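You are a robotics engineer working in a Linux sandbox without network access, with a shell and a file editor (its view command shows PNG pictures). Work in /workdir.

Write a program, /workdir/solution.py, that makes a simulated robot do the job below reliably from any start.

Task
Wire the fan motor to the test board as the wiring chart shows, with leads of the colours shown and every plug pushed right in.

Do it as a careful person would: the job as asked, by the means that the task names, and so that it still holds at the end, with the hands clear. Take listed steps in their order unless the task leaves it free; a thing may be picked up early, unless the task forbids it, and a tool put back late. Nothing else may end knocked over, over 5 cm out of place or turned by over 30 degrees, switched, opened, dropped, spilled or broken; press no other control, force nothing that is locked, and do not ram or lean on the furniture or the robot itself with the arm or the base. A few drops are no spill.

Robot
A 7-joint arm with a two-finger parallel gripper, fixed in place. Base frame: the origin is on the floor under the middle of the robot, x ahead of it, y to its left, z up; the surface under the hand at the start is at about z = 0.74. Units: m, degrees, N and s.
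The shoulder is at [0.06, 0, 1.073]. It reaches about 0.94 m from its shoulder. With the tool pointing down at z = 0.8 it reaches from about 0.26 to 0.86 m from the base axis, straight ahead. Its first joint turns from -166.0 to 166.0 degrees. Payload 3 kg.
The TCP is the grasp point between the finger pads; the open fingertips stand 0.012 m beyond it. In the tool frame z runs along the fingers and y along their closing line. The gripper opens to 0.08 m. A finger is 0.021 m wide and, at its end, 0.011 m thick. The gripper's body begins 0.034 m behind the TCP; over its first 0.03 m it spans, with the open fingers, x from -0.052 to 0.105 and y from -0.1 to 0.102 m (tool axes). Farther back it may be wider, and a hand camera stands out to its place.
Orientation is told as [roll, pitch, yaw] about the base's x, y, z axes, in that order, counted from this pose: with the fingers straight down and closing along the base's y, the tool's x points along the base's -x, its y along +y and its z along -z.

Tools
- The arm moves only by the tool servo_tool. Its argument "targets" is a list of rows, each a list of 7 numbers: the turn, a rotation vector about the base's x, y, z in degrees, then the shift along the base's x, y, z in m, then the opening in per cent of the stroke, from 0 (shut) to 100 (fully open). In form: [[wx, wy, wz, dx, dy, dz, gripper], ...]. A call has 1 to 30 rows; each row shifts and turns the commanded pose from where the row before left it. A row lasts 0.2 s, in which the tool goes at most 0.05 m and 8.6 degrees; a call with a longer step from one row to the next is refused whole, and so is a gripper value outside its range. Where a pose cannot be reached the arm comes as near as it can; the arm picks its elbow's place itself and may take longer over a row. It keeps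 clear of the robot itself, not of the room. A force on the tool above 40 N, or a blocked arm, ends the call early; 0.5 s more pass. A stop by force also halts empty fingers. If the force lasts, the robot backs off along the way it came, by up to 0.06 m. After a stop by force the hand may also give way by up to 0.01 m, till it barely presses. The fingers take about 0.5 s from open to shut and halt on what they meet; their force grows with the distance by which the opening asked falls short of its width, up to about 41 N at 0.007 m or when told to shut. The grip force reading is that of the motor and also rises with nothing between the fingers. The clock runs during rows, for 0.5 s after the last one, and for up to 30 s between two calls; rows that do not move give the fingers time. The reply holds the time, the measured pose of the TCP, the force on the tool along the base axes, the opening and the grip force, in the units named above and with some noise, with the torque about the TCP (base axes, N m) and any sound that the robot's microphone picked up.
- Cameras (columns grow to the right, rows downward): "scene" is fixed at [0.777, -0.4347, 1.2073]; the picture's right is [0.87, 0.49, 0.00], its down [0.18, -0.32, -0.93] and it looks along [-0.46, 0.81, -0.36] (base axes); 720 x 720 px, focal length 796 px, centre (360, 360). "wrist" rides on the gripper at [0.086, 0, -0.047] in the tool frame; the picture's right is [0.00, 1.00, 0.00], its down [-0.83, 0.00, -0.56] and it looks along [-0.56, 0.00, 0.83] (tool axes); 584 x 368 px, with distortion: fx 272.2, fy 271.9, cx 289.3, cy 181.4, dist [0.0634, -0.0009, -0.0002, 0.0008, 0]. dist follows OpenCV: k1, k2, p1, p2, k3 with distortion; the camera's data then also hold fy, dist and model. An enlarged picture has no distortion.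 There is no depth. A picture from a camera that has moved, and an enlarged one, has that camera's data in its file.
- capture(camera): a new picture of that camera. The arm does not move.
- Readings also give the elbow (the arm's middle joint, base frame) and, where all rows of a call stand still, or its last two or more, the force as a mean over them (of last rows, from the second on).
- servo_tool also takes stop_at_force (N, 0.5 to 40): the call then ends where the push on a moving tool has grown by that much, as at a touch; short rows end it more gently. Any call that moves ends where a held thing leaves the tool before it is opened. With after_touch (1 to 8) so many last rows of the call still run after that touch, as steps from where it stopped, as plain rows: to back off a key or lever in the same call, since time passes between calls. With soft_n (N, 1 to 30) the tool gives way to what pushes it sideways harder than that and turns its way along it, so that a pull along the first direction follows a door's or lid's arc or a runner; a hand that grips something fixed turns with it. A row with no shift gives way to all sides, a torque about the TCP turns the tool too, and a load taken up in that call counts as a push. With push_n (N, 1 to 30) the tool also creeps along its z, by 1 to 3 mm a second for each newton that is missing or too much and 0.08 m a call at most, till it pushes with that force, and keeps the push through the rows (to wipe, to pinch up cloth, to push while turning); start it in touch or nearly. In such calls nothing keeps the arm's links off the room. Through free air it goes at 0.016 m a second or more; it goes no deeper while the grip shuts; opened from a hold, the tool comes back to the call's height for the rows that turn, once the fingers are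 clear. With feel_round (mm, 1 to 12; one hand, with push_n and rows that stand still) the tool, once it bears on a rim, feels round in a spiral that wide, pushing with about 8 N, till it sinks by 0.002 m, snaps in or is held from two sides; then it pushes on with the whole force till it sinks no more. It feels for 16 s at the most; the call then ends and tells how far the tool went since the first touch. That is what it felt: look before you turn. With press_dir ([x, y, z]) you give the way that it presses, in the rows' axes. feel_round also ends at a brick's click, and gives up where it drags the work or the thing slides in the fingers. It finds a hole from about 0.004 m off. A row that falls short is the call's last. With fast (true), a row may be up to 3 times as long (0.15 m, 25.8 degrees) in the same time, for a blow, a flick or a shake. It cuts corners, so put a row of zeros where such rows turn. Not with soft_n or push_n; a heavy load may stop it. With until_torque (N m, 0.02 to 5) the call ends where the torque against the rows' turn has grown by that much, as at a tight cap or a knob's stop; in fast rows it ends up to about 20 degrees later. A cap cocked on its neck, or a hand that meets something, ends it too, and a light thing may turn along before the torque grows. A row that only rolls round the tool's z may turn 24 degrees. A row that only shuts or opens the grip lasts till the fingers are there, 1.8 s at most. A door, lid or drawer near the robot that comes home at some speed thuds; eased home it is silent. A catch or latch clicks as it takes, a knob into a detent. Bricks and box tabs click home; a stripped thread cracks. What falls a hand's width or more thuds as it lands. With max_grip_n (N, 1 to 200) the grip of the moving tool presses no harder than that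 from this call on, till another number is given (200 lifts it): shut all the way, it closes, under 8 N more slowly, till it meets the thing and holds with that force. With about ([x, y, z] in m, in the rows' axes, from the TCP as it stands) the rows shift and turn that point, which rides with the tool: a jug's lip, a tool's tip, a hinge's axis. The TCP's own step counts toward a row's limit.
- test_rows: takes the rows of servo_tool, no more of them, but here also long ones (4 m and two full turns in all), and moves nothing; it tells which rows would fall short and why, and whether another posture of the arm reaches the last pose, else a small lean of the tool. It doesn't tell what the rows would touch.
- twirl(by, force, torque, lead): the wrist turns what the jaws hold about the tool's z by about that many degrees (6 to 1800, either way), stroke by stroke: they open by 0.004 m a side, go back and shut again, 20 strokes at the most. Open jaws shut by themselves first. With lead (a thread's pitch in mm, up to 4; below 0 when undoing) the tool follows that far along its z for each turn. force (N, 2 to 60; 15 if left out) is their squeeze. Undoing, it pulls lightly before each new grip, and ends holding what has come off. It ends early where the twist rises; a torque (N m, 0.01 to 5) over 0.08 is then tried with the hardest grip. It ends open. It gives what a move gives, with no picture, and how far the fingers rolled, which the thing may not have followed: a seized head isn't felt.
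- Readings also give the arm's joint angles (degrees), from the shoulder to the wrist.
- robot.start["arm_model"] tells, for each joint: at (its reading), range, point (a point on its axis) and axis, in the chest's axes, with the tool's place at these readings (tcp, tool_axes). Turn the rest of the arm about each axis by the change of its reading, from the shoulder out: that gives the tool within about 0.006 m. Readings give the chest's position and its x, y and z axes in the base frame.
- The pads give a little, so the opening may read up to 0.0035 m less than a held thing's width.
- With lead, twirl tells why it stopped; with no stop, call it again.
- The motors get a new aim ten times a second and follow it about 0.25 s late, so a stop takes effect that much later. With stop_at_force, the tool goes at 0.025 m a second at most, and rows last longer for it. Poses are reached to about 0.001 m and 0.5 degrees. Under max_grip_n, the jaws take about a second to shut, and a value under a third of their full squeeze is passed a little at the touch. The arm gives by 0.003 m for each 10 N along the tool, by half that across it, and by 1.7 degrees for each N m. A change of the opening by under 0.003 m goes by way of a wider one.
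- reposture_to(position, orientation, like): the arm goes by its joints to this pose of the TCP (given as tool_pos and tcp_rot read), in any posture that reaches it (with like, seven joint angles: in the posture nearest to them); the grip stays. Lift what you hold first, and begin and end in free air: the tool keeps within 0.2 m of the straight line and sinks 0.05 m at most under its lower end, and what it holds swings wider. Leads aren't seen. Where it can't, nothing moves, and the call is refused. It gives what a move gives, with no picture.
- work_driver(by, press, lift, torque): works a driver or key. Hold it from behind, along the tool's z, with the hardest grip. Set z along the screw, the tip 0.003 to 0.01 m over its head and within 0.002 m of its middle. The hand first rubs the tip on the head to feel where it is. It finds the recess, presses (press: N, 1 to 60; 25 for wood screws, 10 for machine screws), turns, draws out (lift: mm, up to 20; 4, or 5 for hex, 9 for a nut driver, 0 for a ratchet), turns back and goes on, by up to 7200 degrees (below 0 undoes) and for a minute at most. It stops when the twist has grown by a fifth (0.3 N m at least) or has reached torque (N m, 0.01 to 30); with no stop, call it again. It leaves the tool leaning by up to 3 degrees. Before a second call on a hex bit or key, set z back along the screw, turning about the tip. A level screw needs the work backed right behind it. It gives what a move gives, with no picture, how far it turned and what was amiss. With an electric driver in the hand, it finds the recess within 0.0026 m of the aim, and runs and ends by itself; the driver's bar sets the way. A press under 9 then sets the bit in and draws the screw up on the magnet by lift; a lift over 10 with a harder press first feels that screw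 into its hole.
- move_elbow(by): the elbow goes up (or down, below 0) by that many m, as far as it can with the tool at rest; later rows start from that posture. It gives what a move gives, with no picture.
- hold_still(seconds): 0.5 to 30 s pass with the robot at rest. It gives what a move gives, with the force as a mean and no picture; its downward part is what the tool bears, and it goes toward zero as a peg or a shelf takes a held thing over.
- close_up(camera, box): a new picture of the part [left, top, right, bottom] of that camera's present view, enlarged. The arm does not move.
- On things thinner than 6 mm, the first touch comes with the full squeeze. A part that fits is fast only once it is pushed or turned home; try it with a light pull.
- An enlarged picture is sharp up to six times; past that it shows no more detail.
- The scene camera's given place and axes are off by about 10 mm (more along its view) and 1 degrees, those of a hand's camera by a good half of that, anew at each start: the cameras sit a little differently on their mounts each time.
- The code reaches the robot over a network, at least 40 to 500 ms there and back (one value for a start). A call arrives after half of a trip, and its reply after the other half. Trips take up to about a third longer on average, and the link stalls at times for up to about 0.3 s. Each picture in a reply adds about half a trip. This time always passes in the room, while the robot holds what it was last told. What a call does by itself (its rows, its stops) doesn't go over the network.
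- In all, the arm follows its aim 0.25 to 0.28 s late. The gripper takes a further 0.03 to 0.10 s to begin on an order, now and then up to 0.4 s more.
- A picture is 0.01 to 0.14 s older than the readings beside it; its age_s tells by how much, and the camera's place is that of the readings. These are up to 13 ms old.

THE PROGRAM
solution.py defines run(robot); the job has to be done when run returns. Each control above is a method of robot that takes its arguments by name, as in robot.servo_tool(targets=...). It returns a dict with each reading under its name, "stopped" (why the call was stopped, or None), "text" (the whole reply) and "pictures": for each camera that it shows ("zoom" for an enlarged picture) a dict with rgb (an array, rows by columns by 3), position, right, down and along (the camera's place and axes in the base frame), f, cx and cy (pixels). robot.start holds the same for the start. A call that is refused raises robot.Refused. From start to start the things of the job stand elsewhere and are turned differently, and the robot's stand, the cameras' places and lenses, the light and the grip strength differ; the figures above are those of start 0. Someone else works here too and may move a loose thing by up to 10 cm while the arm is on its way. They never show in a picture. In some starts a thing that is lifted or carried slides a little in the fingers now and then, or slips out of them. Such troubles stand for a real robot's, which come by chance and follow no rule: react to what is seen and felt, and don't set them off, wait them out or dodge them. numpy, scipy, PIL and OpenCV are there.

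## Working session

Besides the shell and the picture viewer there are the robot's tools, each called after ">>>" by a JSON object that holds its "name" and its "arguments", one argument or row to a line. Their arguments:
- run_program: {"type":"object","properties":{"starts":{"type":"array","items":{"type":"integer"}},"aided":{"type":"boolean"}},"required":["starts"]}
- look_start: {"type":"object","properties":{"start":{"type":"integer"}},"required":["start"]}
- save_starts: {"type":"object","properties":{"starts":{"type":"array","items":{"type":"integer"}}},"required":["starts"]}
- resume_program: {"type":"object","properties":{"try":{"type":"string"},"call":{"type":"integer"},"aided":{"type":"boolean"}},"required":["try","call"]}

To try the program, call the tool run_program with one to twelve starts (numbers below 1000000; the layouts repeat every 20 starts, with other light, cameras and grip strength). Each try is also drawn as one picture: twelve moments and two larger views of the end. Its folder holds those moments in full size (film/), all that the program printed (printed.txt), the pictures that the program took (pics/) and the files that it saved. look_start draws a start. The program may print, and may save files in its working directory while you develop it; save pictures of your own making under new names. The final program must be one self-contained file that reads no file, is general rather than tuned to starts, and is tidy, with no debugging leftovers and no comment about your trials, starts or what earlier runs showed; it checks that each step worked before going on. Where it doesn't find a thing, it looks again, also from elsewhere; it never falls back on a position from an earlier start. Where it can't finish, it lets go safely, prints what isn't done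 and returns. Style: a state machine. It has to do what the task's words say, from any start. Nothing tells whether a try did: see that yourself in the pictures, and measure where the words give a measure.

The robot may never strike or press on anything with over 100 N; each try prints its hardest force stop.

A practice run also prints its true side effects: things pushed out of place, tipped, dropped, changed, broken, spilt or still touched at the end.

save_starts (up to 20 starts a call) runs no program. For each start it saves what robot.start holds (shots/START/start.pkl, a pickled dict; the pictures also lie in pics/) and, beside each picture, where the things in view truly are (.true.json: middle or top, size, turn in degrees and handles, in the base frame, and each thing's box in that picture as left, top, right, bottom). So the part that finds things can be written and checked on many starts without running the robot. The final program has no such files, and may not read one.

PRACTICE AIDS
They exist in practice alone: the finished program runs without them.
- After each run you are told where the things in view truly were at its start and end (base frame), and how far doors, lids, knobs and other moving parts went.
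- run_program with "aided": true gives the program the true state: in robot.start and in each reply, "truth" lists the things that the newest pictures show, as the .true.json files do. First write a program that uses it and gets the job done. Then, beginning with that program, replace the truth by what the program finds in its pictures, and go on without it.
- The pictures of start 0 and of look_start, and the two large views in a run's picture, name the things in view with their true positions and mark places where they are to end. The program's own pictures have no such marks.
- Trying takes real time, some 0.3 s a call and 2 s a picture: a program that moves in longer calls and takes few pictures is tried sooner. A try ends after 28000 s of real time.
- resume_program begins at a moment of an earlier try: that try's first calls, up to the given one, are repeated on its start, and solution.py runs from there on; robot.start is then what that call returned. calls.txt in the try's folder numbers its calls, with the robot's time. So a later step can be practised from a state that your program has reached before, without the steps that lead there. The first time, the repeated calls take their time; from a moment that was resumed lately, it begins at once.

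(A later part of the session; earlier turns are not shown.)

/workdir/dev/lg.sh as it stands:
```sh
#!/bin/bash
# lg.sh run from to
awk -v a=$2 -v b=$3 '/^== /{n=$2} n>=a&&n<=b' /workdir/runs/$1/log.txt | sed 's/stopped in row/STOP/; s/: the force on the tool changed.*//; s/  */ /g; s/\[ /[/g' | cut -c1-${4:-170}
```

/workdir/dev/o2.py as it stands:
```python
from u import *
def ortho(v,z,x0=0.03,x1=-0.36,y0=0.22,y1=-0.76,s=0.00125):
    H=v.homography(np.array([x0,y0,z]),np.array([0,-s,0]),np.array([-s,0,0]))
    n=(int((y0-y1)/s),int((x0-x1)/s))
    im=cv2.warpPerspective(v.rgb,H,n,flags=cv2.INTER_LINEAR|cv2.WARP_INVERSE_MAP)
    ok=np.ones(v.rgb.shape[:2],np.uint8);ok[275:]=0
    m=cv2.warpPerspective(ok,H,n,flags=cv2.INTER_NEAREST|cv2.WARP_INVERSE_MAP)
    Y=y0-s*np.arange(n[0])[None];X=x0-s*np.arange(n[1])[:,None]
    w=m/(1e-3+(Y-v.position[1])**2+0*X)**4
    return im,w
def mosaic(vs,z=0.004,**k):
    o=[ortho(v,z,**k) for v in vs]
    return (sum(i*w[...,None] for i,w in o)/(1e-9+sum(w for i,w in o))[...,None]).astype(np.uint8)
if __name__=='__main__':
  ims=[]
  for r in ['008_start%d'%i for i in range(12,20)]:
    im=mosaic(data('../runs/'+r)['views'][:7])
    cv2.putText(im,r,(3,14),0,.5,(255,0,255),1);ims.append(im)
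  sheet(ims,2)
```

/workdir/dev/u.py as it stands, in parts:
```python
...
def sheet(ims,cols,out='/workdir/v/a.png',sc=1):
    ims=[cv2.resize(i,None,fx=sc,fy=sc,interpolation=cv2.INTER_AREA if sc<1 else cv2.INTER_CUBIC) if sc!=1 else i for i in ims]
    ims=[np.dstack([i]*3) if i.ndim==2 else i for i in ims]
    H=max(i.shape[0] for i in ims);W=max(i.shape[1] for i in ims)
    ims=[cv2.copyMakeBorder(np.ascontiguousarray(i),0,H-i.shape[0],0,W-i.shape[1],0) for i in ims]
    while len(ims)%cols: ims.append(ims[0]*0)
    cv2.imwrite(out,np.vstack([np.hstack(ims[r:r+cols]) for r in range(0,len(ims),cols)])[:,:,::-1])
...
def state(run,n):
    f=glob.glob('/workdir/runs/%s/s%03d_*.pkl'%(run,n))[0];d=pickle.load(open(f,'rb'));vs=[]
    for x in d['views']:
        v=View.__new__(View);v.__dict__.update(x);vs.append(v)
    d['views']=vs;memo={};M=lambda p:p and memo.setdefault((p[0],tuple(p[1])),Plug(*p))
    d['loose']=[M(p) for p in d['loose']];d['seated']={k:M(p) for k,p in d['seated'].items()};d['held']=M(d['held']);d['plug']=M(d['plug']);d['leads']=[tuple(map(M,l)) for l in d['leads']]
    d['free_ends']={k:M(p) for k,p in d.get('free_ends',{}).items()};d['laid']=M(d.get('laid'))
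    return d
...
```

>>> {"name": "run_program", "arguments": {
  "starts": [133,134,135,136,137,138,139,148]
}}

```text
start 133: the program ran to its end; ended at 1766 s after 998 calls; force stops 0; side effects: none; picture: runs/017_start133/film.png
truly, at the start (base frame, m): red test lead middle [0.184, 0.447, 0.742]; red plug middle [0.275, 0.542, 0.746], turned -52.0 degrees; red plug middle [0.3, 0.511, 0.746], turned -52.0 degrees; yellow test lead middle [0.303, 0.292, 0.744]; yellow plug middle [0.304, 0.42, 0.746], turned -17.0 degrees; yellow plug middle [0.346, 0.422, 0.746], turned -9.0 degrees; red test lead middle [0.324, 0.288, 0.743]; red plug middle [0.402, 0.387, 0.746], turned -51.0 degrees; red plug middle [0.434, 0.37, 0.746], turned -44.0 degrees; black test lead middle [0.361, 0.214, 0.742]; black plug middle [0.432, 0.326, 0.746], turned -41.0 degrees; black plug middle [0.463, 0.3, 0.746], turned -41.0 degrees; red test lead middle [0.324, 0.15, 0.743]; red plug middle [0.392, 0.264, 0.746], turned -38.0 degrees; red plug middle [0.423, 0.239, 0.746], turned -39.0 degrees; yellow test lead middle [0.446, 0.174, 0.742]
truly, at the end (base frame, m): red test lead middle [0.271, 0.425, 0.755]; red plug middle [0.341, 0.529, 0.785], turned -45.0 degrees; red plug middle [0.367, 0.503, 0.785], turned -45.0 degrees; yellow test lead middle [0.424, 0.419, 0.795]; yellow plug middle [0.298, 0.463, 0.751], turned 81.0 degrees; yellow plug middle [0.344, 0.462, 0.757], turned 129.0 degrees; red test lead middle [0.347, 0.349, 0.761]; red plug middle [0.394, 0.477, 0.785], turned -45.0 degrees; red plug middle [0.472, 0.398, 0.785], turned -45.0 degrees; black test lead middle [0.476, 0.225, 0.763]; black plug middle [0.606, 0.264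, 0.785], turned 135.0 degrees; black plug middle [0.498, 0.372, 0.785], turned -45.0 degrees; red test lead middle [0.282, 0.417, 0.761]; red plug middle [0.42, 0.451, 0.785], turned -45.0 degrees; red plug middle [0.315, 0.555, 0.785], turned 135.0 degrees; yellow test lead middle [0.517, 0.185, 0.761]
Not done: the yellow lead from socket 9 to socket 14.

start 134: the program ran to its end; ended at 1393 s after 761 calls; force stops 0; side effects: none; picture: runs/017_start134/film.png
truly, at the start (base frame, m): red test lead middle [0.195, 0.53, 0.742]; red plug middle [0.232, 0.657, 0.746], turned -25.0 degrees; red plug middle [0.269, 0.64, 0.746], turned -25.0 degrees; yellow test lead middle [0.26, 0.424, 0.744]; yellow plug middle [0.281, 0.556, 0.746], turned -21.0 degrees; yellow plug middle [0.333, 0.538, 0.746], turned -24.0 degrees; red test lead middle [0.306, 0.454, 0.743]; red plug middle [0.402, 0.545, 0.746], turned -58.0 degrees; red plug middle [0.425, 0.511, 0.746], turned -54.0 degrees; black test lead middle [0.361, 0.312, 0.742]; black plug middle [0.404, 0.429, 0.746], turned -35.0 degrees; black plug middle [0.447, 0.423, 0.746], turned -30.0 degrees; red test lead middle [0.379, 0.281, 0.743]; red plug middle [0.465, 0.381, 0.746], turned -43.0 degrees; red plug middle [0.489, 0.354, 0.746], turned -49.0 degrees; yellow test lead middle [0.434, 0.201, 0.742]
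truly, at the end (base frame, m): red test lead middle [0.288, 0.555, 0.764]; red plug middle [0.42, 0.592, 0.785], turned 135.0 degrees; red plug middle [0.315, 0.697, 0.785], turned -45.0 degrees; yellow test lead middle [0.529, 0.327, 0.766]; yellow plug middle [0.524, 0.488, 0.785], turned -45.0 degrees; yellow plug middle [0.685, 0.327, 0.785], turned 135.0 degrees; red test lead middle [0.344, 0.496, 0.76]; red plug middle [0.472, 0.54, 0.785], turned -45.0 degrees; red plug middle [0.393, 0.618, 0.785], turned -45.0 degrees; black test lead middle [0.463, 0.377, 0.756]; black plug middle [0.498, 0.514, 0.785], turned -45.0 degrees; black plug middle [0.606, 0.405, 0.785], turned -45.0 degrees; red test lead middle [0.269, 0.566, 0.757]; red plug middle [0.341, 0.671, 0.785], turned -45.0 degrees; red plug middle [0.367, 0.645, 0.785], turned -46.0 degrees; yellow test lead middle [0.51, 0.346, 0.762]

start 135: the program ran to its end; ended at 1802 s after 907 calls; force stops 0; side effects: none; picture: runs/017_start135/film.png
truly, at the start (base frame, m): red test lead middle [0.347, 0.133, 0.742]; red plug middle [0.47, 0.182, 0.746], turned -77.0 degrees; red plug middle [0.479, 0.143, 0.746], turned -77.0 degrees; yellow test lead middle [0.324, 0.058, 0.742]; yellow plug middle [0.455, 0.076, 0.746], turned -91.0 degrees; yellow plug middle [0.455, 0.036, 0.746], turned -91.0 degrees; red test lead middle [0.395, 0.006, 0.742]; red plug middle [0.527, 0.017, 0.746], turned -94.0 degrees; red plug middle [0.524, -0.023, 0.746], turned -94.0 degrees; black test lead middle [0.335, -0.083, 0.742]; black plug middle [0.468, -0.075, 0.746], turned -95.0 degrees; black plug middle [0.464, -0.115, 0.746], turned -95.0 degrees; red test lead middle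 [0.313, -0.15, 0.742]; red plug middle [0.445, -0.163, 0.746], turned -104.0 degrees; red plug middle [0.435, -0.202, 0.746], turned -104.0 degrees; yellow test lead middle [0.396, -0.251, 0.742]
truly, at the end (base frame, m): red test lead middle [0.444, 0.084, 0.758]; red plug middle [0.565, 0.17, 0.785], turned -90.0 degrees; red plug middle [0.565, 0.022, 0.785], turned -90.0 degrees; yellow test lead middle [0.45, -0.241, 0.766]; yellow plug middle [0.565, -0.126, 0.785], turned -90.0 degrees; yellow plug middle [0.565, -0.353, 0.785], turned -90.0 degrees; red test lead middle [0.464, -0.158, 0.773]; red plug middle [0.565, -0.279, 0.785], turned 90.0 degrees; red plug middle [0.565, -0.015, 0.785], turned -90.0 degrees; black test lead middle [0.452, -0.161, 0.759]; black plug middle [0.565, -0.242, 0.785], turned -90.0 degrees; black plug middle [0.565, -0.089, 0.785], turned -74.0 degrees; red test lead middle [0.446, 0.094, 0.764]; red plug middle [0.565, 0.096, 0.785], turned -90.0 degrees; red plug middle [0.565, 0.133, 0.785], turned 90.0 degrees; yellow test lead middle [0.449, -0.229, 0.757]

start 136: the program ran to its end; ended at 1286 s after 761 calls; force stops 0; side effects: none; picture: runs/017_start136/film.png
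truly, at the start (base frame, m): red test lead middle [0.204, 0.576, 0.742]; red plug middle [0.266, 0.694, 0.746], turned -37.0 degrees; red plug middle [0.298, 0.67, 0.746], turned -37.0 degrees; yellow test lead middle [0.27, 0.487, 0.742]; yellow plug middle [0.319, 0.61, 0.746], turned -27.0 degrees; yellow plug middle [0.354, 0.59, 0.746], turned -30.0 degrees; red test lead middle [0.362, 0.474, 0.742]; red plug middle [0.438, 0.583, 0.746], turned -41.0 degrees; red plug middle [0.467, 0.553, 0.746], turned -51.0 degrees; black test lead middle [0.417, 0.433, 0.742]; black plug middle [0.496, 0.54, 0.746], turned -45.0 degrees; black plug middle [0.524, 0.511, 0.746], turned -45.0 degrees; red test lead middle [0.447, 0.328, 0.742]; red plug middle [0.518, 0.439, 0.746], turned -40.0 degrees; red plug middle [0.549, 0.413, 0.746], turned -40.0 degrees; yellow test lead middle [0.432, 0.234, 0.741]
truly, at the end (base frame, m): red test lead middle [0.322, 0.589, 0.763]; red plug middle [0.455, 0.627, 0.785], turned 136.0 degrees; red plug middle [0.35, 0.732, 0.785], turned -45.0 degrees; yellow test lead middle [0.565, 0.361, 0.757]; yellow plug middle [0.72, 0.362, 0.785], turned 135.0 degrees; yellow plug middle [0.56, 0.523, 0.785], turned -45.0 degrees; red test lead middle [0.375, 0.534, 0.755]; red plug middle [0.429, 0.654, 0.785], turned -45.0 degrees; red plug middle [0.507, 0.575, 0.785], turned -45.0 degrees; black test lead middle [0.507, 0.405, 0.756]; black plug middle [0.533, 0.549, 0.785], turned -45.0 degrees; black plug middle [0.642, 0.441, 0.785], turned -45.0 degrees; red test lead middle [0.511, 0.445, 0.763]; red plug middle [0.668, 0.414, 0.785], turned -45.0 degrees; red plug middle [0.481, 0.601, 0.785], turned -45.0 degrees; yellow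 test lead middle [0.55, 0.364, 0.757]

start 137: the program ran to its end; ended at 1487 s after 779 calls; force stops 0; side effects: none; picture: runs/017_start137/film.png
truly, at the start (base frame, m): red test lead middle [0.339, 0.141, 0.743]; red plug middle [0.47, 0.163, 0.746], turned -89.0 degrees; red plug middle [0.47, 0.123, 0.746], turned -89.0 degrees; yellow test lead middle [0.417, 0.112, 0.752]; yellow plug middle [0.541, 0.135, 0.746], turned -79.0 degrees; yellow plug middle [0.548, 0.096, 0.746], turned -79.0 degrees; red test lead middle [0.418, 0.046, 0.742]; red plug middle [0.55, 0.058, 0.746], turned -93.0 degrees; red plug middle [0.547, 0.018, 0.746], turned -93.0 degrees; black test lead middle [0.429, -0.016, 0.742]; black plug middle [0.562, -0.014, 0.746], turned -98.0 degrees; black plug middle [0.556, -0.054, 0.746], turned -98.0 degrees; red test lead middle [0.441, -0.107, 0.742]; red plug middle [0.573, -0.102, 0.746], turned -97.0 degrees; red plug middle [0.569, -0.142, 0.746], turned -97.0 degrees; yellow test lead middle [0.387, -0.189, 0.742]
truly, at the end (base frame, m): red test lead middle [0.496, 0.145, 0.759]; red plug middle [0.615, 0.146, 0.785], turned -90.0 degrees; red plug middle [0.615, 0.183, 0.785], turned -19.0 degrees; yellow test lead middle [0.499, -0.188, 0.768]; yellow plug middle [0.615, -0.076, 0.785], turned -86.0 degrees; yellow plug middle [0.615, -0.303, 0.785], turned -90.0 degrees; red test lead middle [0.522, -0.095, 0.763]; red plug middle [0.615, -0.229, 0.785], turned -90.0 degrees; red plug middle [0.615, 0.035, 0.785], turned -90.0 degrees; black test lead middle [0.496, -0.131, 0.756]; black plug middle [0.615, -0.039, 0.785], turned -90.0 degrees; black plug middle [0.615, -0.192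, 0.785], turned -90.0 degrees; red test lead middle [0.496, 0.148, 0.761]; red plug middle [0.615, 0.072, 0.785], turned -90.0 degrees; red plug middle [0.615, 0.22, 0.785], turned 90.0 degrees; yellow test lead middle [0.507, -0.175, 0.76]

start 138: the program ran to its end; ended at 1511 s after 770 calls; force stops 0; side effects: none; picture: runs/017_start138/film.png
truly, at the start (base frame, m): red test lead middle [0.194, 0.451, 0.742]; red plug middle [0.287, 0.545, 0.746], turned -53.0 degrees; red plug middle [0.311, 0.513, 0.746], turned -53.0 degrees; yellow test lead middle [0.278, 0.421, 0.742]; yellow plug middle [0.379, 0.507, 0.746], turned -58.0 degrees; yellow plug middle [0.4, 0.474, 0.746], turned -58.0 degrees; red test lead middle [0.316, 0.321, 0.744]; red plug middle [0.4, 0.424, 0.746], turned -51.0 degrees; red plug middle [0.427, 0.394, 0.746], turned -46.0 degrees; black test lead middle [0.372, 0.326, 0.743]; black plug middle [0.494, 0.385, 0.746], turned -73.0 degrees; black plug middle [0.5, 0.345, 0.746], turned -70.0 degrees; red test lead middle [0.466, 0.181, 0.742]; red plug middle [0.527, 0.299, 0.746], turned -36.0 degrees; red plug middle [0.56, 0.275, 0.746], turned -36.0 degrees; yellow test lead middle [0.52, 0.118, 0.743]
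truly, at the end (base frame, m): red test lead middle [0.3, 0.482, 0.753]; red plug middle [0.403, 0.538, 0.785], turned -45.0 degrees; red plug middle [0.376, 0.565, 0.785], turned -45.0 degrees; yellow test lead middle [0.558, 0.211, 0.755]; yellow plug middle [0.586, 0.355, 0.785], turned -45.0 degrees; yellow plug middle [0.694, 0.247, 0.785], turned -45.0 degrees; red test lead middle [0.386, 0.384, 0.761]; red plug middle [0.429, 0.512, 0.785], turned 134.0 degrees; red plug middle [0.507, 0.434, 0.785], turned 135.0 degrees; black test lead middle [0.501, 0.271, 0.754]; black plug middle [0.533, 0.408, 0.785], turned -45.0 degrees; black plug middle [0.642, 0.299, 0.785], turned -45.0 degrees; red test lead middle [0.502, 0.295, 0.761]; red plug middle [0.668, 0.273, 0.785], turned -45.0 degrees; red plug middle [0.481, 0.46, 0.785], turned 18.0 degrees; yellow test lead middle [0.553, 0.225, 0.765]

start 139: the program ran to its end; ended at 1349 s after 794 calls; force stops 0; side effects: none; picture: runs/017_start139/film.png
truly, at the start (base frame, m): red test lead middle [0.113, 0.48, 0.742]; red plug middle [0.204, 0.577, 0.746], turned -51.0 degrees; red plug middle [0.228, 0.546, 0.746], turned -52.0 degrees; yellow test lead middle [0.153, 0.41, 0.742]; yellow plug middle [0.243, 0.508, 0.746], turned -51.0 degrees; yellow plug middle [0.268, 0.477, 0.746], turned -51.0 degrees; red test lead middle [0.243, 0.372, 0.742]; red plug middle [0.33, 0.472, 0.746], turned -50.0 degrees; red plug middle [0.356, 0.441, 0.746], turned -50.0 degrees; black test lead middle [0.257, 0.285, 0.742]; black plug middle [0.348, 0.382, 0.746], turned -52.0 degrees; black plug middle [0.373, 0.35, 0.746], turned -52.0 degrees; red test lead middle [0.329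, 0.21, 0.742]; red plug middle [0.407, 0.322, 0.746], turned -42.0 degrees; red plug middle [0.43, 0.291, 0.746], turned -47.0 degrees; yellow test lead middle [0.337, 0.168, 0.743]
truly, at the end (base frame, m): red test lead middle [0.195, 0.498, 0.757]; red plug middle [0.27, 0.6, 0.785], turned -45.0 degrees; red plug middle [0.297, 0.574, 0.785], turned -45.0 degrees; yellow test lead middle [0.453, 0.267, 0.758]; yellow plug middle [0.614, 0.256, 0.785], turned -45.0 degrees; yellow plug middle [0.454, 0.417, 0.785], turned 135.0 degrees; red test lead middle [0.276, 0.42, 0.754]; red plug middle [0.323, 0.547, 0.785], turned -45.0 degrees; red plug middle [0.401, 0.469, 0.785], turned -45.0 degrees; black test lead middle [0.399, 0.3, 0.755]; black plug middle [0.428, 0.443, 0.785], turned -45.0 degrees; black plug middle [0.536, 0.335, 0.785], turned -45.0 degrees; red test lead middle [0.206, 0.493, 0.767]; red plug middle [0.349, 0.521, 0.785], turned -45.0 degrees; red plug middle [0.244, 0.626, 0.785], turned 134.0 degrees; yellow test lead middle [0.45, 0.247, 0.758]

start 148: the program ran to its end; ended at 1320 s after 778 calls; force stops 0; side effects: none; picture: runs/017_start148/film.png
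truly, at the start (base frame, m): red test lead middle [0.254, 0.54, 0.742]; red plug middle [0.359, 0.622, 0.746], turned -61.0 degrees; red plug middle [0.378, 0.587, 0.746], turned -61.0 degrees; yellow test lead middle [0.332, 0.46, 0.742]; yellow plug middle [0.433, 0.547, 0.746], turned -58.0 degrees; yellow plug middle [0.454, 0.513, 0.746], turned -58.0 degrees; red test lead middle [0.431, 0.383, 0.742]; red plug middle [0.494, 0.498, 0.746], turned -36.0 degrees; red plug middle [0.527, 0.475, 0.746], turned -36.0 degrees; black test lead middle [0.462, 0.325, 0.742]; black plug middle [0.543, 0.431, 0.746], turned -47.0 degrees; black plug middle [0.571, 0.401, 0.746], turned -47.0 degrees; red test lead middle [0.555, 0.294, 0.742]; red plug middle [0.631, 0.403, 0.746], turned -43.0 degrees; red plug middle [0.66, 0.376, 0.746], turned -44.0 degrees; yellow test lead middle [0.546, 0.16, 0.742]
truly, at the end (base frame, m): red test lead middle [0.374, 0.534, 0.763]; red plug middle [0.474, 0.609, 0.785], turned 136.0 degrees; red plug middle [0.447, 0.635, 0.785], turned -45.0 degrees; yellow test lead middle [0.639, 0.308, 0.765]; yellow plug middle [0.791, 0.291, 0.785], turned -45.0 degrees; yellow plug middle [0.631, 0.452, 0.785], turned -44.0 degrees; red test lead middle [0.451, 0.456, 0.755]; red plug middle [0.5, 0.583, 0.785], turned -45.0 degrees; red plug middle [0.578, 0.504, 0.785], turned -45.0 degrees; black test lead middle [0.577, 0.334, 0.756]; black plug middle [0.604, 0.478, 0.785], turned -45.0 degrees; black plug middle [0.712, 0.37, 0.785], turned -45.0 degrees; red test lead middle [0.381, 0.531, 0.767]; red plug middle [0.526, 0.557, 0.785], turned -45.0 degrees; red plug middle [0.421, 0.661, 0.785], turned 135.0 degrees;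 yellow test lead middle [0.636, 0.293, 0.755]
```

```bash
cd /workdir; python3 dev/sm.py runs/017_start133 | cut -c1-330; python3 dev/sm.py -b runs/017_start13[4-9] runs/017_start148 | grep -E '\||#####|END|aside|SHORT| P1' | cut -c1-420
```

```text
##### runs/017_start133 == 148 withdraw t=1762 real=1391 26
5  red [-56 -21 6] yaw -8 -> (2, 3) cost 0.00 gap 0.024 [0 -6 -8] [-59.1 -20.2 14 ] entry [-1 0 14]  land 3 [-138.  -16.    6.] 10 d-4.6 d-0.4S  ends [ 5.6  9.4 80.5]  B2(-142,-10,6;15)
15  red [-143 -10 6] yaw 16 -> (2, 3) cost 0.38 gap 0.027 [0 -11 24] [-146.5 -11.7 14.8] entry [-2 -1 14] d-3.7 d-0.6S
24  yellow [-61 -332 6] yaw 5 -> (10, 13) cost 0.00 gap 0.024 [0 -6 5] [-64.2 -332.1 14 ] entry [-1 0 14]  land 13 [-128. -360.    6.] 21 d-4.2 d-0.5S  ends [ 7.3 99.  99. ]  B10(-129,-343,6;62)
34  yellow [-130 -343 6] yaw 63 -> (10, 13) cost 0.48 gap 0.027 [0 -6 55] [-131.4 -346.1 14 ] entry [-1 -1 14] d-4.3 d-0.5S
43  red [-70 -180 6] yaw -6 -> (4, 7) cost 0.00 gap 0.024 [0 -6 -6] [-73.4 -180 14 ] entry [-1 0 14]  land 4 [ -86. -216.    6.] -17 d-3.6 d-0.2S  ends [ 5.7 99.  99. ]  B7(-75,-220,6;-17)
53  red [-75 -220 6] yaw -17 -> (4, 7) cost 1.29 gap 0.017 [0 -6 -17] [-78.7 -219.1 17.2] entry [-1 0 11] | not down round the lead.  ends [ 5.3 99.  99. ]  B7(-75,-219,6;-16)
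57  red [-75 -220 6] yaw -16 -> (4, 7) cost 2.13 gap 0.017 [0 -6 -16] [-78.4 -218.8 14 ] entry [-1 0 14] plug in 1.6  F d-7.1  F d-6.4S
66  black [-90 -286 6] yaw 3 -> (8, 11) cost 0.00 gap 0.024 [0 -6 3] [-92.9 -286 14 ] entry [-1 0 14]  land 8 [-116. -404.    6.] -24 d-3.9 d0.0S  B11(-101,-404,6;-26)
76  black [-102 -404 6] yaw -27 -> (8, 11) cost 0.02 gap 0.024 [0 -6 -27] [-104.7 -402.5 14 ] entry [-1 1 14] d-3.4 d-0.1S
85  red [-73 -571 6] yaw -22 -> (6, 12) cost 0.20 gap 0.027 [0 -6 -14] [-75.7 -570.3 14 ] entry [-1 0 14]  land 6 [ -86. -378.    6.] -30 d-4.7 d-1.3S  ends [ 6.5 41.6 65.2]  B12(-78,-383,6;-24)
95  red [-78 -384 6] yaw -24 -> (6, 12) cost 0.15 gap 0.024 [0 -6 -24] [-81.4 -382.4 14 ] entry [-1 1 14] d-3.9 d-0.4S
104  red [-160 -301 6] yaw -1 -> (1, 5) cost 3.12 gap 0.017 [0 -6 -1] [-163.8 -301.3 17.2] entry [-34 1 11] | not down round the lead.
108  red [-135 -269 6] yaw -22 -> (1, 5) cost 3.15 gap 0.017 [0 -6 -22] [-138.8 -267.3 17.2] entry [17 -10 11] | UNWIND [ 140.   41. -127.  110.   39.   87.  -36.] [ 152.   51. -14  SHORT  land 5 [-134.   -8.    6.] 23  F d-0.3S d-0.4S | UNWIND [116.  45. -63. 125.  61.  44. -33.] [ 29. -39.  22. 148.  1  SHORT  B1(-154,-13,6;28
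118  red [-154 -13 6] yaw 29 -> (1, 5) cost 1.12 gap 0.024 [0 -6 29] [-157.7 -15 17.2] entry [4 2 11] d-4.2 d0.5S
127  red [-154 -13 6] yaw 29 -> (1, 5) cost 1.12 gap 0.024 [0 -6 29] [-157.7 -15 17.2] entry [4 2 11] | NOPLUG. | UNWIND [ 32.   8.  46. 131.   5.  59.  31.] [ 90. -30.  -4. 144. -1 | UNWIND [ 47.  21. -47. 119.   2.  61. -46.] [-16. -40.  10. 150.  1
129  red [-154 -13 6] yaw 29 -> (1, 5) cost 1.12 gap 0.024 [0 -6 29] [-157.7 -15 17.2] entry [4 2 11] | NOPLUG. | UNWIND [ 28.  28.  48. 112. -15.  62.  39.] [ 90. -32. -10. 145. -1 | UNWIND [ 42.  35. -39.  98.  13.  66. -45.] [-11. -41.  14. 150.  2
131  red [-154 -13 6] yaw 29 -> (1, 5) cost 1.12 gap 0.024 [0 -6 29] [-157.7 -15 17.2] entry [4 2 11] | NOPLUG. | UNWIND [ 20.  10.  59. 132.   2.  59.  33.] [ 92. -30.  -6. 144. -1 | UNWIND [ 50.  21. -49. 119.   3.  60. -47.] [-17. -40.  11. 150.  1
133  red [-154 -13 6] yaw 29 -> (1, 5) cost 1.12 gap 0.024 [0 -6 29] [-157.7 -15 17.2] entry [4 2 11] | NOPLUG. | UNWIND [ 28.  28.  49. 112. -15.  63.  39.] [ 88. -32.  -7. 145. -1 | UNWIND [ 41.  33. -37.  99.  12.  66. -45.] [-10. -41.  13. 150.  1
135  red [-154 -13 6] yaw 29 -> (1, 5) cost 1.12 gap 0.024 [0 -6 29] [-157.7 -15 17.2] entry [4 2 11] | NOPLUG. | UNWIND [ 20.   8.  59. 132.   4.  58.  32.] [ 95. -30.  -8. 143. -1  SHORT | UNWIND [ 50.  23. -50. 118.   5.  61. -48.] [-17. -40.  10. 150.  1
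137  red [-154 -13 6] yaw 29 -> (1, 5) cost 1.12 gap 0.024 [0 -6 29] [-157.7 -15 17.2] entry [4 2 11] | NOPLUG. | UNWIND [ 30.  29.  48. 110. -16.  63.  40.] [ 88. -31.  -7. 145. -1  SHORT | UNWIND [ 40.  34. -36.  97.  12.  67. -44.] [-11. -41.  13. 150.  1
139  red [-154 -13 6] yaw 29 -> (1, 5) cost 1.12 gap 0.024 [0 -6 29] [-157.7 -15 17.2] entry [4 2 11] | NOPLUG. | UNWIND [ 21.   7.  58. 132.   5.  60.  30.] [ 88. -30.  -2. 143. -1 | UNWIND [ 46.  20. -46. 118.   2.  61. -46.] [-18. -40.  10. 149.  1
141  red [-154 -13 6] yaw 29 -> (1, 5) cost 1.12 gap 0.024 [0 -6 29] [-157.7 -15 17.2] entry [4 2 11] | NOPLUG. | UNWIND [ 26.  25.  50. 113. -14.  63.  38.] [ 86. -32.  -6. 145. -1 | UNWIND [ 40.  34. -37.  97.  12.  66. -45.] [-12. -41.  13. 150.  1
143  red [-154 -13 6] yaw 29 -> (1, 5) cost 1.12 gap 0.024 [0 -6 29] [-157.7 -15 17.2] entry [4 2 11] | NOPLUG. | UNWIND [ 17.   7.  61. 133.   5.  60.  31.] [ 88. -31.  -3. 144. -1 | UNWIND [ 46.  20. -46. 119.   1.  61. -45.] [-17. -40.  10. 149.  1  SHORT
145  red [-154 -13 6] yaw 29 -> (1, 5) cost 1.12 gap 0.024 [0 -6 29] [-157.7 -15 17.2] entry [4 2 11] | NOPLUG. | UNWIND [ 28.  28.  48. 112. -15.  62.  38.] [ 89. -32. -10. 145. -1 | UNWIND [ 42.  35. -39.  98.  14.  66. -46.] [-11. -40.  13. 150.  1
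147  red [-154 -13 6] yaw 29 -> (1, 5) cost 1.12 gap 0.024 [0 -6 29] [-157.7 -15 17.2] entry [4 2 11] | NOPLUG.
END 12 1r0.8(0.1) 2r0.8(-0.5) 3r0.8(-0.5) 4r0.7(-0.8) 5r0.8(-0.6) 6r0.7(-0.6) 7r0.8(-0.1) 8b0.2(-2.8) 10y0.7(-0.2) 11b0.3(-2.2) 12r0.8(-0.5) 13y0.8(-0.3) | Not done: the yellow lead from socket 9 to socket 14.
##### runs/017_start134 == 153 withdraw t=1388 real=1001 15
END 14 1r0.8(0.6) 2r0.5(-1.1) 3r0.8(-0.4) 4r0.8(0.1) 5r0.8(-0.0) 6r0.8(-0.2) 7r0.8(-0.5) 8b0.2(0.4) 9y0.7(-0.7) 10y0.8(-0.5) 11b0.5(-1.2) 12r0.6(-0.7) 13y0.5(-1.1) 14y0.6(-0.4)
##### runs/017_start135 == 176 withdraw t=1796 real=1296 19
5  red [-133 -332 6] yaw -14 -> (2, 3) cost 0.00 gap 0.024 [0 -6 -14] [-136.7 -331 14 ] entry [-1 0 14]  land 3 [-178.  -18.    6.] 10 d-3.4 d0.1S | UNWIND [-29.  17.  36. 141. -29.  22.  32.] [-12. -44.  21. 152.  1  SHORT  ends [ 7. 10. 14.]  B2(-197,-23,6;48)
15  red [-198 -24 6] yaw 49 -> (2, 3) cost 2.12 gap 0.017 [0 -6 49] [-200.2 -26.5 17.2] entry [-1 -1 11] d-7.4 d-3.8S | UNWIND [-35.  22.  47. 138. -40.  26.  44.] [ -7. -44.  22. 152.  1  SHORT  SHORT
43  black [-111 -244 6] yaw -4 -> (8, 11) cost 0.00 gap 0.024 [0 -6 -4] [-114.4 -243.8 14 ] entry [-1 0 14]  land 11 [-134. -272.    6.] 23 d-5.0 d-0.4S | UNWIND [ 12.  25. -36. 130.  37.  28. -54.] [-42. -40.  10. 151.  1  SHORT  SHORT  B8(-144,-253,6;63)
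72  red [-168 -250 6] yaw -113 -> (6, 12) cost 3.09 gap 0.027 [0 -6 59] [-168.2 -250.8 14 ] entry [-1 -1 14] lay aside 2.5  ends [ 5.8 40.6 99. ]  B12(-108,-220,6;-93)
78  red [-109 -220 6] yaw -93 -> (6, 12) cost 2.38 gap 0.024 [0 -6 -93] [-108.4 -217 14 ] entry [0 1 14] | slipped from the fingers.  ends [ 6.1 32.8 99. ]  B12(-92,-223,6;-79)
84  red [-92 -224 6] yaw -80 -> (6, 12) cost 5.21 gap 0.012 [0 -6 -63] [-110.2 -152.9 13.4] entry [3 27 14] lay aside 3.42 | did not close on what they should.  ends [ 5.4 62.7 99. ]  B12(-83,-230,6;-72)
89  red [-84 -230 6] yaw -73 -> (6, 12) cost 4.15 gap 0.016 [0 -6 -53] [-111.6 -162.6 13.4] entry [-3 9 5] lay aside 3.42 | UNWIND [101.  42. -97. 169.  72.  44. -64.] [-33. -42.  13. 151.  1  ends [ 8. 99. 99.]  B12(-174,-232,6;51)
END 14 1r0.7(0.5) 2r0.7(-0.1) 3r0.7(-0.7) 4r0.7(-0.2) 5r0.7(-0.3) 6r0.7(-0.2) 7r0.8(-0.3) 8b0.3(-0.2) 9y0.7(0.1) 10y0.7(-0.0) 11b0.3(-1.9) 12r0.6(-0.3) 13y0.7(-0.1) 14y0.5(-0.2)
##### runs/017_start136 == 153 withdraw t=1281 real=974 15
72  yellow [-108 -421 6] yaw -9 -> (9, 14) cost 0.00 gap 0.024 [0 -6 -9] [-110.9 -420.7 14 ] entry [-1 0 14] d-4.9 d-0.4S  SHORT  SHORT
119  red [-94 -8 6] yaw 8 -> (1, 5) cost 1.78 gap 0.034 [0 -6 -16] [-97.5 -8.3 14 ] entry [-1 0 14]  SHORT  land 1 [-114. -152.    6.] -25 d-5.5 d-2.1S  B5(-110,-156,6;-40)
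END 14 1r0.7(0.2) 2r0.7(-1.3) 3r0.7(-0.7) 4r0.7(-0.4) 5r0.7(-0.9) 6r0.7(-0.4) 7r0.8(-0.7) 8b0.0(0.0) 9y0.7(-0.7) 10y0.7(-0.2) 11b0.4(-4.2) 12r0.6(-0.4) 13y0.0(0.0) 14y0.0(0.0)
##### runs/017_start137 == 153 withdraw t=1482 real=1032 15
91  red [-166 -259 6] yaw -91 -> (6, 12) cost 1.73 gap 0.027 [0 -6 -83] [-166.2 -255.6 14 ] entry [0 1 14] d-5.1 d-1.6S | UNWIND [  92.  -54. -113.  119.  -65.   50.   16.] [-40. -41.  12. 
100  red [-100 -521 6] yaw -5 -> (4, 7) cost 0.00 gap 0.024 [0 -6 -5] [-103.7 -520.7 14 ] entry [-1 0 14]  land 4 [-158. -220.    6.] -18 d-5.8 d-0.6S | UNWIND [-29.  25.  38. 131. -35.  26.  38.] [-12. -44.  22. 152.  1  B7(-166,-220,6;-26)
129  yellow [-177 -457 6] yaw -3 -> (9, 14) cost 0.00 gap 0.024 [0 -6 -3] [-180.7 -456.9 14 ] entry [-1 0 14] d-7.0  F d-1.5S  P14 0.1  P13 0.1  P12 0.1  P11 0.0  P10 0.2  P9 0.3  P8 0.1  P7 0.2  P6 0.3  P5 0.1  P4 0.3  P3 0.1  P2 0.2  P1 0.2
END 14 1r0.7(-0.2) 2r0.7(-0.9) 3r0.7(-1.1) 4r0.7(-0.8) 5r0.7(-0.6) 6r0.8(-0.5) 7r0.8(-0.6) 8b0.0(0.0) 9y0.7(-0.4) 10y0.7(-0.1) 11b0.3(-4.4) 12r0.6(-0.7) 13y0.6(-0.5) 14y0.0(0.0)
##### runs/017_start138 == 153 withdraw t=1504 real=1143 15
END 14 1r0.8(-0.1) 2r0.8(-0.1) 3r0.8(-0.1) 4r0.8(-0.5) 5r0.7(-0.4) 6r0.7(-0.5) 7r0.8(-0.5) 8b0.3(-0.3) 9y0.7(-0.4) 10y0.8(-0.3) 11b0.5(-1.5) 12r0.7(-0.3) 13y0.6(-0.7) 14y0.5(-0.1)
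##### runs/017_start139 == 159 withdraw t=1344 real=1053 16
119  yellow [-148 -441 6] yaw -17 -> (10, 13) cost 3.53 gap 0.016 [0 -6 -14] [-218.5 -418.5 13.4] entry [-1 0 6] lay aside 3.42
END 14 1r0.0(0.0) 2r0.8(-0.5) 3r0.8(-0.6) 4r0.7(-0.7) 5r0.7(-1.0) 6r0.7(-1.1) 7r0.8(-1.2) 8b0.3(-2.3) 9y0.7(-0.3) 10y0.7(-0.4) 11b0.3(-0.1) 12r0.8(-0.4) 13y0.7(-0.4) 14y0.0(0.0)
##### runs/017_start148 == 153 withdraw t=1314 real=961 15
129  yellow [-150 -458 6] yaw 40 -> (9, 14) cost 1.08 gap 0.024 [0 -6 40] [-155.9 -463.4 14 ] entry [-6 -5 14] plug in 0.7  F d-1.7  F d1.7S  P14 0.1  P13 0.1  P12 0.4  P11 0.0  P10 0.2  P9 0.1  P8 -0.0  P7 0.1  P6 0.2  P5 0.4  P4 0.1  P3 0.3  P2 0.1  P1 0.3
END 14 1r0.8(-0.1) 2r0.5(-0.7) 3r0.8(-0.5) 4r0.8(-0.7) 5r0.7(-0.4) 6r0.8(-0.4) 7r0.8(-0.3) 8b0.2(-0.6) 9y0.8(-0.5) 10y0.8(-0.6) 11b0.6(-0.6) 12r0.6(-0.4) 13y0.6(-0.8) 14y0.6(-0.4)
```

```bash
cd /workdir; dev/lg.sh 017_start133 103 128 170 | grep -v '^ t.*op 0.0[278]' | head -80; grep -E '^(10[3-9]|11[0-3]) ' runs/017_start133/joints.txt | tail -42; dev/r <<'E'
from u import *
from o2 import mosaic
ims=[mosaic(state('017_start133',n)['views'],y0=0.12,y1=-0.62,x1=-0.36,s=0.00115) for n in (4,23,103,107,117,126)]
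sheet(ims,2)
E
```

```text
== 103 survey t=836 real=673
 r0.84(-135,-268,6;-21) r0.68(-160,-301,6;0) y0.85(-131,-127,6;94) y0.80(-111,-133,6;72)
== 104 choose t=852 real=683
 red [-160. -301. 6.] yaw -1 -> (1, 5) cost 3.12 gap 0.017 [0. -6. -1.] [-163.8 -301.3 17.2] entry [-34. 1. 11.] plug in 0.0
== 105 approach t=852 real=688
== 106 reach t=862 real=691
 t863 p [-197.5 -300.4 79.7] aim-p [-0.4 -0.3 -1.7] [-0. -5.7 -1.4] F [-0. -0.4 0. ] op 0.0001 29.6 
 t866 p [-195.7 -299.5 27.5] aim-p [-2.6 -1.6 -1.2] [-0. -5.7 -1.4] F [-0.8 0.3 0.5] op 0.0001 30.6 
 t868 p [-164.2 -301.8 27.4] aim-p [-2.2 -1.2 -0.6] [0. -5.7 -1.3] F [0.4 -0.1 0. ] op 0.0001 29.9 
 t869 p [-164.3 -302. 27.4] aim-p [-2.1 -1. -0.6] [-0. -5.7 -1.4] F [-0.2 -0.1 0.2] op 0.0167 0.0 
 t870 p [-164.3 -301. 24.4] aim-p [-2. -1.8 -0.2] [-0. -5.7 -1.4] F [-0. 1. 2.5] op 0.0169 0.0 STOP 4
 t872 p [-164.2 -300.9 23.9] aim-p [-2. -1.8 -0.2] [0. -5.8 -1.4] F [0.2 0.9 3.1] op 0.0168 0.1 STOP 3
!! Setback: the fingers did not get down round the lead.
 t873 p [-162.1 -299.6 23.8] aim-p [-2. -1.3 0.1] [0. -5.8 -1.8] F [-0.4 -0.4 2.1] op 0.0169 0.0 
 t876 p [-162. -300.7 89.5] aim-p [-2.2 -0.2 0.5] [-0. -5.7 -1.7] F [0.3 0.1 0.4] op 0.0168 0.1 
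== 107 survey t=876 real=709
 r0.82(-135,-268,6;-21) r0.68(-158,-301,6;-1) y0.86(-131,-127,6;95) y0.83(-110,-131,6;72)
== 108 choose t=893 real=720
 red [-135. -269. 6.] yaw -22 -> (1, 5) cost 3.15 gap 0.017 [-0. -6. -22.] [-138.8 -267.3 17.2] entry [17. -10. 11.] plug in 0.0
== 109 approach t=893 real=726
== 110 reach t=902 real=729
 t904 p [-119.3 -274.7 76.7] aim-p [-2.2 -2.8 1.3] [0.1 -5.7 -22.2] F [0.3 -0.4 -0.4] op 0.0 30.5 
 t906 p [-121.1 -278.8 28.4] aim-p [-2.5 -1.4 0.9] [0.1 -5.7 -22.2] F [0.5 0.5 0.3] op 0.0 31.0 
 t908 p [-138.5 -267.9 27.1] aim-p [-2.8 -0.8 1.8] [0.1 -5.7 -22.1] F [0.4 -0.4 0.7] op 0.0 30.8 
 t909 p [-138.5 -267.9 27.1] aim-p [-2.9 -0.7 1.8] [0.1 -5.7 -22.1] F [0. -0.1 -0.1] op 0.017 0.1 
 t910 p [-137.9 -267.2 17.8] aim-p [-3.7 -0.7 1.2] [0. -5.7 -22.2] F [0.3 -0.4 1.8] op 0.017 0.0 
== 111 take t=910 real=736
 t912 p [-138.9 -267. 17.8] aim-p [-2.8 -1. 1.2] [0. -5.7 -22.2] F [0.3 -0.1 2. ] op 0.0115 13.0 
 t913 p [-138.9 -267. 17.8] aim-p [-2.8 -1. 1.2] [0. -5.7 -22.2] F [-0.1 -0.2 3. ] op 0.0107 35.4 
== 112 lift t=913 real=740
 t914 p [-138.1 -266.2 37.8] aim-p [-3.5 -1.8 1.2] [-0. -5.7 -22.1] F [-0.3 -0.7 -1.2] op 0.0107 35.9 
 t918 p [-139. -266.3 118.4] aim-p [-2.7 -1.6 1.6] [-0.1 28. -22.4] F [1.3 0.6 -1.6] op 0.0107 35.6 
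 t919 p [-137.1 -265.8 127.8] aim-p [0. 0. 0.] [-0.2 28.1 -21.4] F [2.9 0.8 -2.4] op 0.0107 35.5 STOP 2
 t921 p [-136.9 -265.5 131.7] aim-p [0. 0. 0.] [-0.3 27.9 -21.5] F [5.2 1.6 -4. ] op 0.0107 36.0 STOP 1
 t923 p [-91.6 -268.6 121. ] aim-p [1.6 0.6 -1. ] [0. -31.5 -21.5] F [1.1 0.1 -0.1] op 0.0107 35.5 
 t932 p [-90.7 -269. 321.5] aim-p [0.7 1. -1.5] [-0.5 -31.7 -10.5] F [0.1 -0.4 -0.2] op 0.0107 35.5 
 t941 p [-91.8 -269.3 531.4] aim-p [1.8 1.4 -1.4] [-0.1 -11.7 0.2] F [-0.1 -0.2 -0.1] op 0.0107 35.5 
 t942 p [-202.8 -249.8 591.6] aim-p [1.2 0.8 -1.4] [-0.1 -11.8 0.2] F [-0.1 -0.1 -0.8] op 0.0107 36.0 
 t946 p [-202.6 -249.9 591.5] aim-p [1.1 1. -1.3] [-0.1 -11.8 0.2] F [0.1 0. -0.5] op 0.0107 35.6 
!! UNWIND [140. 41. -127. 110. 39. 87. -36.] [152. 51. -146. 114. 35. 100. -38.]
== 113 lay t=946 real=801
 t949 p [-192. -125.1 551.1] aim-p [2. 1.1 -1.1] [0. 9.9 0.2] F [0.4 0.1 -1. ] op 0.0107 35.8 
 t952 p [-191.7 -25.9 551. ] aim-p [1.7 1.9 -1. ] [0.2 10.3 0.2] F [-0.7 -0.4 -0.3] op 0.0107 35.5 
 t955 p [-99.9 -13.3 541.1] aim-p [1.5 2.6 -1.1] [-0.1 -5.8 0.2] F [-0.4 -0.3 -0.6] op 0.0107 35.8 
!! # SHORT
 8.8, 40.3, 89.2, -8.5] elbow: [-0.1, 0.1396, 1.3217] out of reach, approached as far as the arm can: row 4 (row 4: the arm would meet the robot's body; short by 0.005 m 
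 t957 p [-108.2 -17.3 480.7] aim-p [0. 0. 0.] [-0.1 -5.8 0.2] F [-0.1 0.6 -0.8] op 0.0107 35.4 
 t974 p [-47.5 -147.1 82.7] aim-p [-0.4 -0.9 2.1] [-0.1 -5.7 0.2] F [0.5 1.2 -0.1] op 0.0107 36.0 
!! # land 5 [-134. -8. 6.] 23
== 114 insert t=974 real=831
 t976 p [-47.8 -146.9 55. ] aim-p [-1.1 -1.1 1.8] [-0.1 -5.8 0.2] F [0.1 -0.3 -0.2] op 0.0107 35.2 
 t977 p [-43.8 -147.8 55. ] aim-p [-0.1 -0.2 1.8] [-0.1 -5.7 0.2] F [0.6 0.2 0.7] op 0.0107 35.3 
 t978 p [-38.4 -147.3 56.4] aim-p [-0.6 -0.9 2.2] [-0.1 -5.7 0.2] F [-0.3 -0.4 -0.1] op 0.0107 36.3 
 t979 p [-32.7 -147.7 56.3] aim-p [-0.1 -0.7 2.4] [-0.2 -5.6 0.1] F [-1.1 -0.4 0.4] op 0.0107 35.5 STOP 3
!! # F
!! depth -0.000295505139928122 snap
== 115 push_home t=987 real=855
 t988 p [-17.2 -148.7 57.1] aim-p [0. 0. 0.] [-0.1 -5.7 0.6] F [-0.2 -0.4 -0. ] op 0.0107 35.9 
 t990 p [-17.2 -148.7 57.3] aim-p [0. 0. -0.2] [-0. -5.2 0.5] F [-2.1 1.3 0.9] op 0.0107 35.8 STOP 5
!! depth -0.00039928833170762017 snap
== 116 release t=990 real=858
 t991 p [-17.1 -148.7 57.3] aim-p [-0.1 0.1 0. ] [-0. -5.2 0.6] F [-2.9 0.8 0.6] op 0.0107 35.5 
== 117 survey t=994 real=861
!! UNWIND [116. 45. -63. 125. 61. 44. -33.] [29. -39. 22. 148. 15. 57. -4.]
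!! # SHORT
 angles: [22.8, -3.0, 42.6, 140.4, 9.6, 60.4, 14.0] elbow: [0.0796, 0.0693, 1.3928] joints allow a turn about the tool's z of: [100.0, -220.0] chest position: [0.0001, 0.
 r0.85(-154,-13,6;28) y0.66(-85,-56,13;103)
!! # B1(-154,-13,6;28)
== 118 choose t=1037 real=894
 red [-154. -13. 6.] yaw 29 -> (1, 5) cost 1.12 gap 0.024 [-0. -6. 29.] [-157.7 -15. 17.2] entry [4. 2. 11.] plug in 0.0
== 119 approach t=1037 real=895
== 120 reach t=1050 real=899
 t1051 p [-154. -13.4 76.7] aim-p [0.6 0.7 1.3] [-0.2 -5.7 28.8] F [-0. 0.2 -0.4] op 0.0 30.7 
 t1054 p [-155.9 -10.8 27.8] aim-p [3.1 -1.2 1.5] [-0.2 -5.8 28.8] F [0.3 0. 0.4] op 0.0 31.0 
 t1054 p [-156.9 -15. 27.9] aim-p [2.4 -1.2 1.6] [-0.2 -5.8 28.9] F [-0.7 0.3 -0.1] op 0.0 30.9 
== 121 take t=1057 real=904
 t1060 p [-157.5 -15.4 17. ] aim-p [2.2 -1. 1.8] [-0.2 -5.8 28.9] F [0.1 -0.1 0.2] op 0.0115 8.8 
 t1060 p [-157.5 -15.4 17. ] aim-p [2.1 -0.9 1.8] [-0.2 -5.8 28.9] F [0.2 -0. -0.2] op 0.0106 39.6 
== 122 carry t=1060 real=909
 t1062 p [-157.4 -14.5 38. ] aim-p [2. -1.8 0.8] [-0.2 -5.8 28.8] F [0.1 0.5 -0.3] op 0.0106 39.5 
103 [-212. -159.  198.] [ 67.  -7. -15. 146.   1.  60.   7.]
103 [-87. -47. 193.] [ 74.  13. -12. 121.   8.  60.  12.]
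103 [-212.   59.  196.] [ 81.   5.  -3. 132.  12.  60.  25.]
105 [-197. -301.  106.] [ 56.   2. -22. 160.   8.  12. -18.]
106 [-198. -300.   80.] [ 56.   9. -19. 159.  26.   8. -31.]
106 [-196. -300.   28.] [ 39.  20.   1. 154.  41.  -0. -45.]
106 [-164. -302.   27.] [ 46.  22.  -6. 149.  40.   4. -42.]
106 [-164. -302.   27.] [ 46.  22.  -6. 149.  40.   4. -42.]
106 [-164. -301.   24.] [ 45.  23.  -5. 149.  40.   3. -43.]
106 [-164. -301.   24.] [ 45.  23.  -4. 149.  40.   3. -43.]
106 [-162. -300.   24.] [ 46.  23.  -5. 149.  40.   3. -42.]
106 [-162. -301.   90.] [ 60.  11. -23. 153.  23.  12. -27.]
107 [-163. -301.  110.] [ 64.   6. -28. 154.  14.  15. -21.]
107 [ -85. -597.  193.] [ 39.  34. -35.  97.  11.  66. -43.]
107 [-210. -487.  197.] [ 54.   7. -42. 132.  -7.  60. -29.]
107 [ -86. -378.  191.] [ 61.  16. -34. 121.   5.  59. -21.]
107 [-213. -269.  199.] [ 66.  -8. -29. 146.  -7.  60.  -2.]
107 [ -86. -157.  194.] [ 75.  11. -25. 125.   7.  59.   2.]
107 [-212.  -48.  198.] [ 82.  -3. -15. 141.   7.  60.  17.]
107 [-86.  63. 192.] [ 86.  20. -15. 112.  13.  62.  20.]
109 [-120. -275.  104.] [ 68.  13. -28. 147.  14.  16.   5.]
110 [-119. -275.   77.] [ 64.  17. -22. 146.  20.  13.   0.]
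110 [-121. -279.   28.] [ 55.  25. -12. 144.  28.   7.  -6.]
110 [-139. -268.   27.] [ 55.  24. -11. 147.  29.   5.  -6.]
110 [-138. -268.   27.] [ 55.  24. -11. 147.  29.   5.  -6.]
110 [-138. -267.   18.] [ 54.  26.  -9. 146.  29.   3.  -6.]
111 [-139. -267.   18.] [ 54.  26.  -9. 146.  29.   3.  -6.]
111 [-139. -267.   18.] [ 54.  26.  -9. 146.  29.   3.  -6.]
112 [-138. -266.   38.] [ 58.  22. -13. 148.  27.   6.  -4.]
112 [-139. -266.  118.] [ 60.  20. -25. 127.  15.  64.   2.]
112 [-137. -266.  128.] [ 60.  19. -25. 126.  14.  65.   2.]
112 [-137. -266.  132.] [ 60.  18. -25. 126.  14.  66.   3.]
112 [ -92. -269.  121.] [ 81.  19. -39. 154.  -1. -19.  24.]
112 [ -91. -269.  322.] [ 162.   33. -120.  148.   56.   27.  -35.]
112 [ -92. -269.  531.] [ 140.   41. -127.  110.   39.   87.  -36.]
112 [-203. -250.  592.] [ 152.   51. -146.  114.   35.  100.  -38.]
112 [-203. -250.  592.] [ 152.   51. -146.  114.   35.  100.  -38.]
113 [-192. -125.  551.] [ 150.   48. -130.  102.   33.  118.  -24.]
113 [-192.  -26.  551.] [ 161.   41. -124.   97.   34.  116.   -6.]
113 [-100.  -13.  541.] [ 151.   46. -118.   96.   42.   99.   -9.]
113 [-108.  -17.  481.] [ 159.   46. -117.  109.   40.   89.   -8.]
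113 [ -48. -147.   83.] [116.  46. -61. 128.  67.  41. -36.]
```

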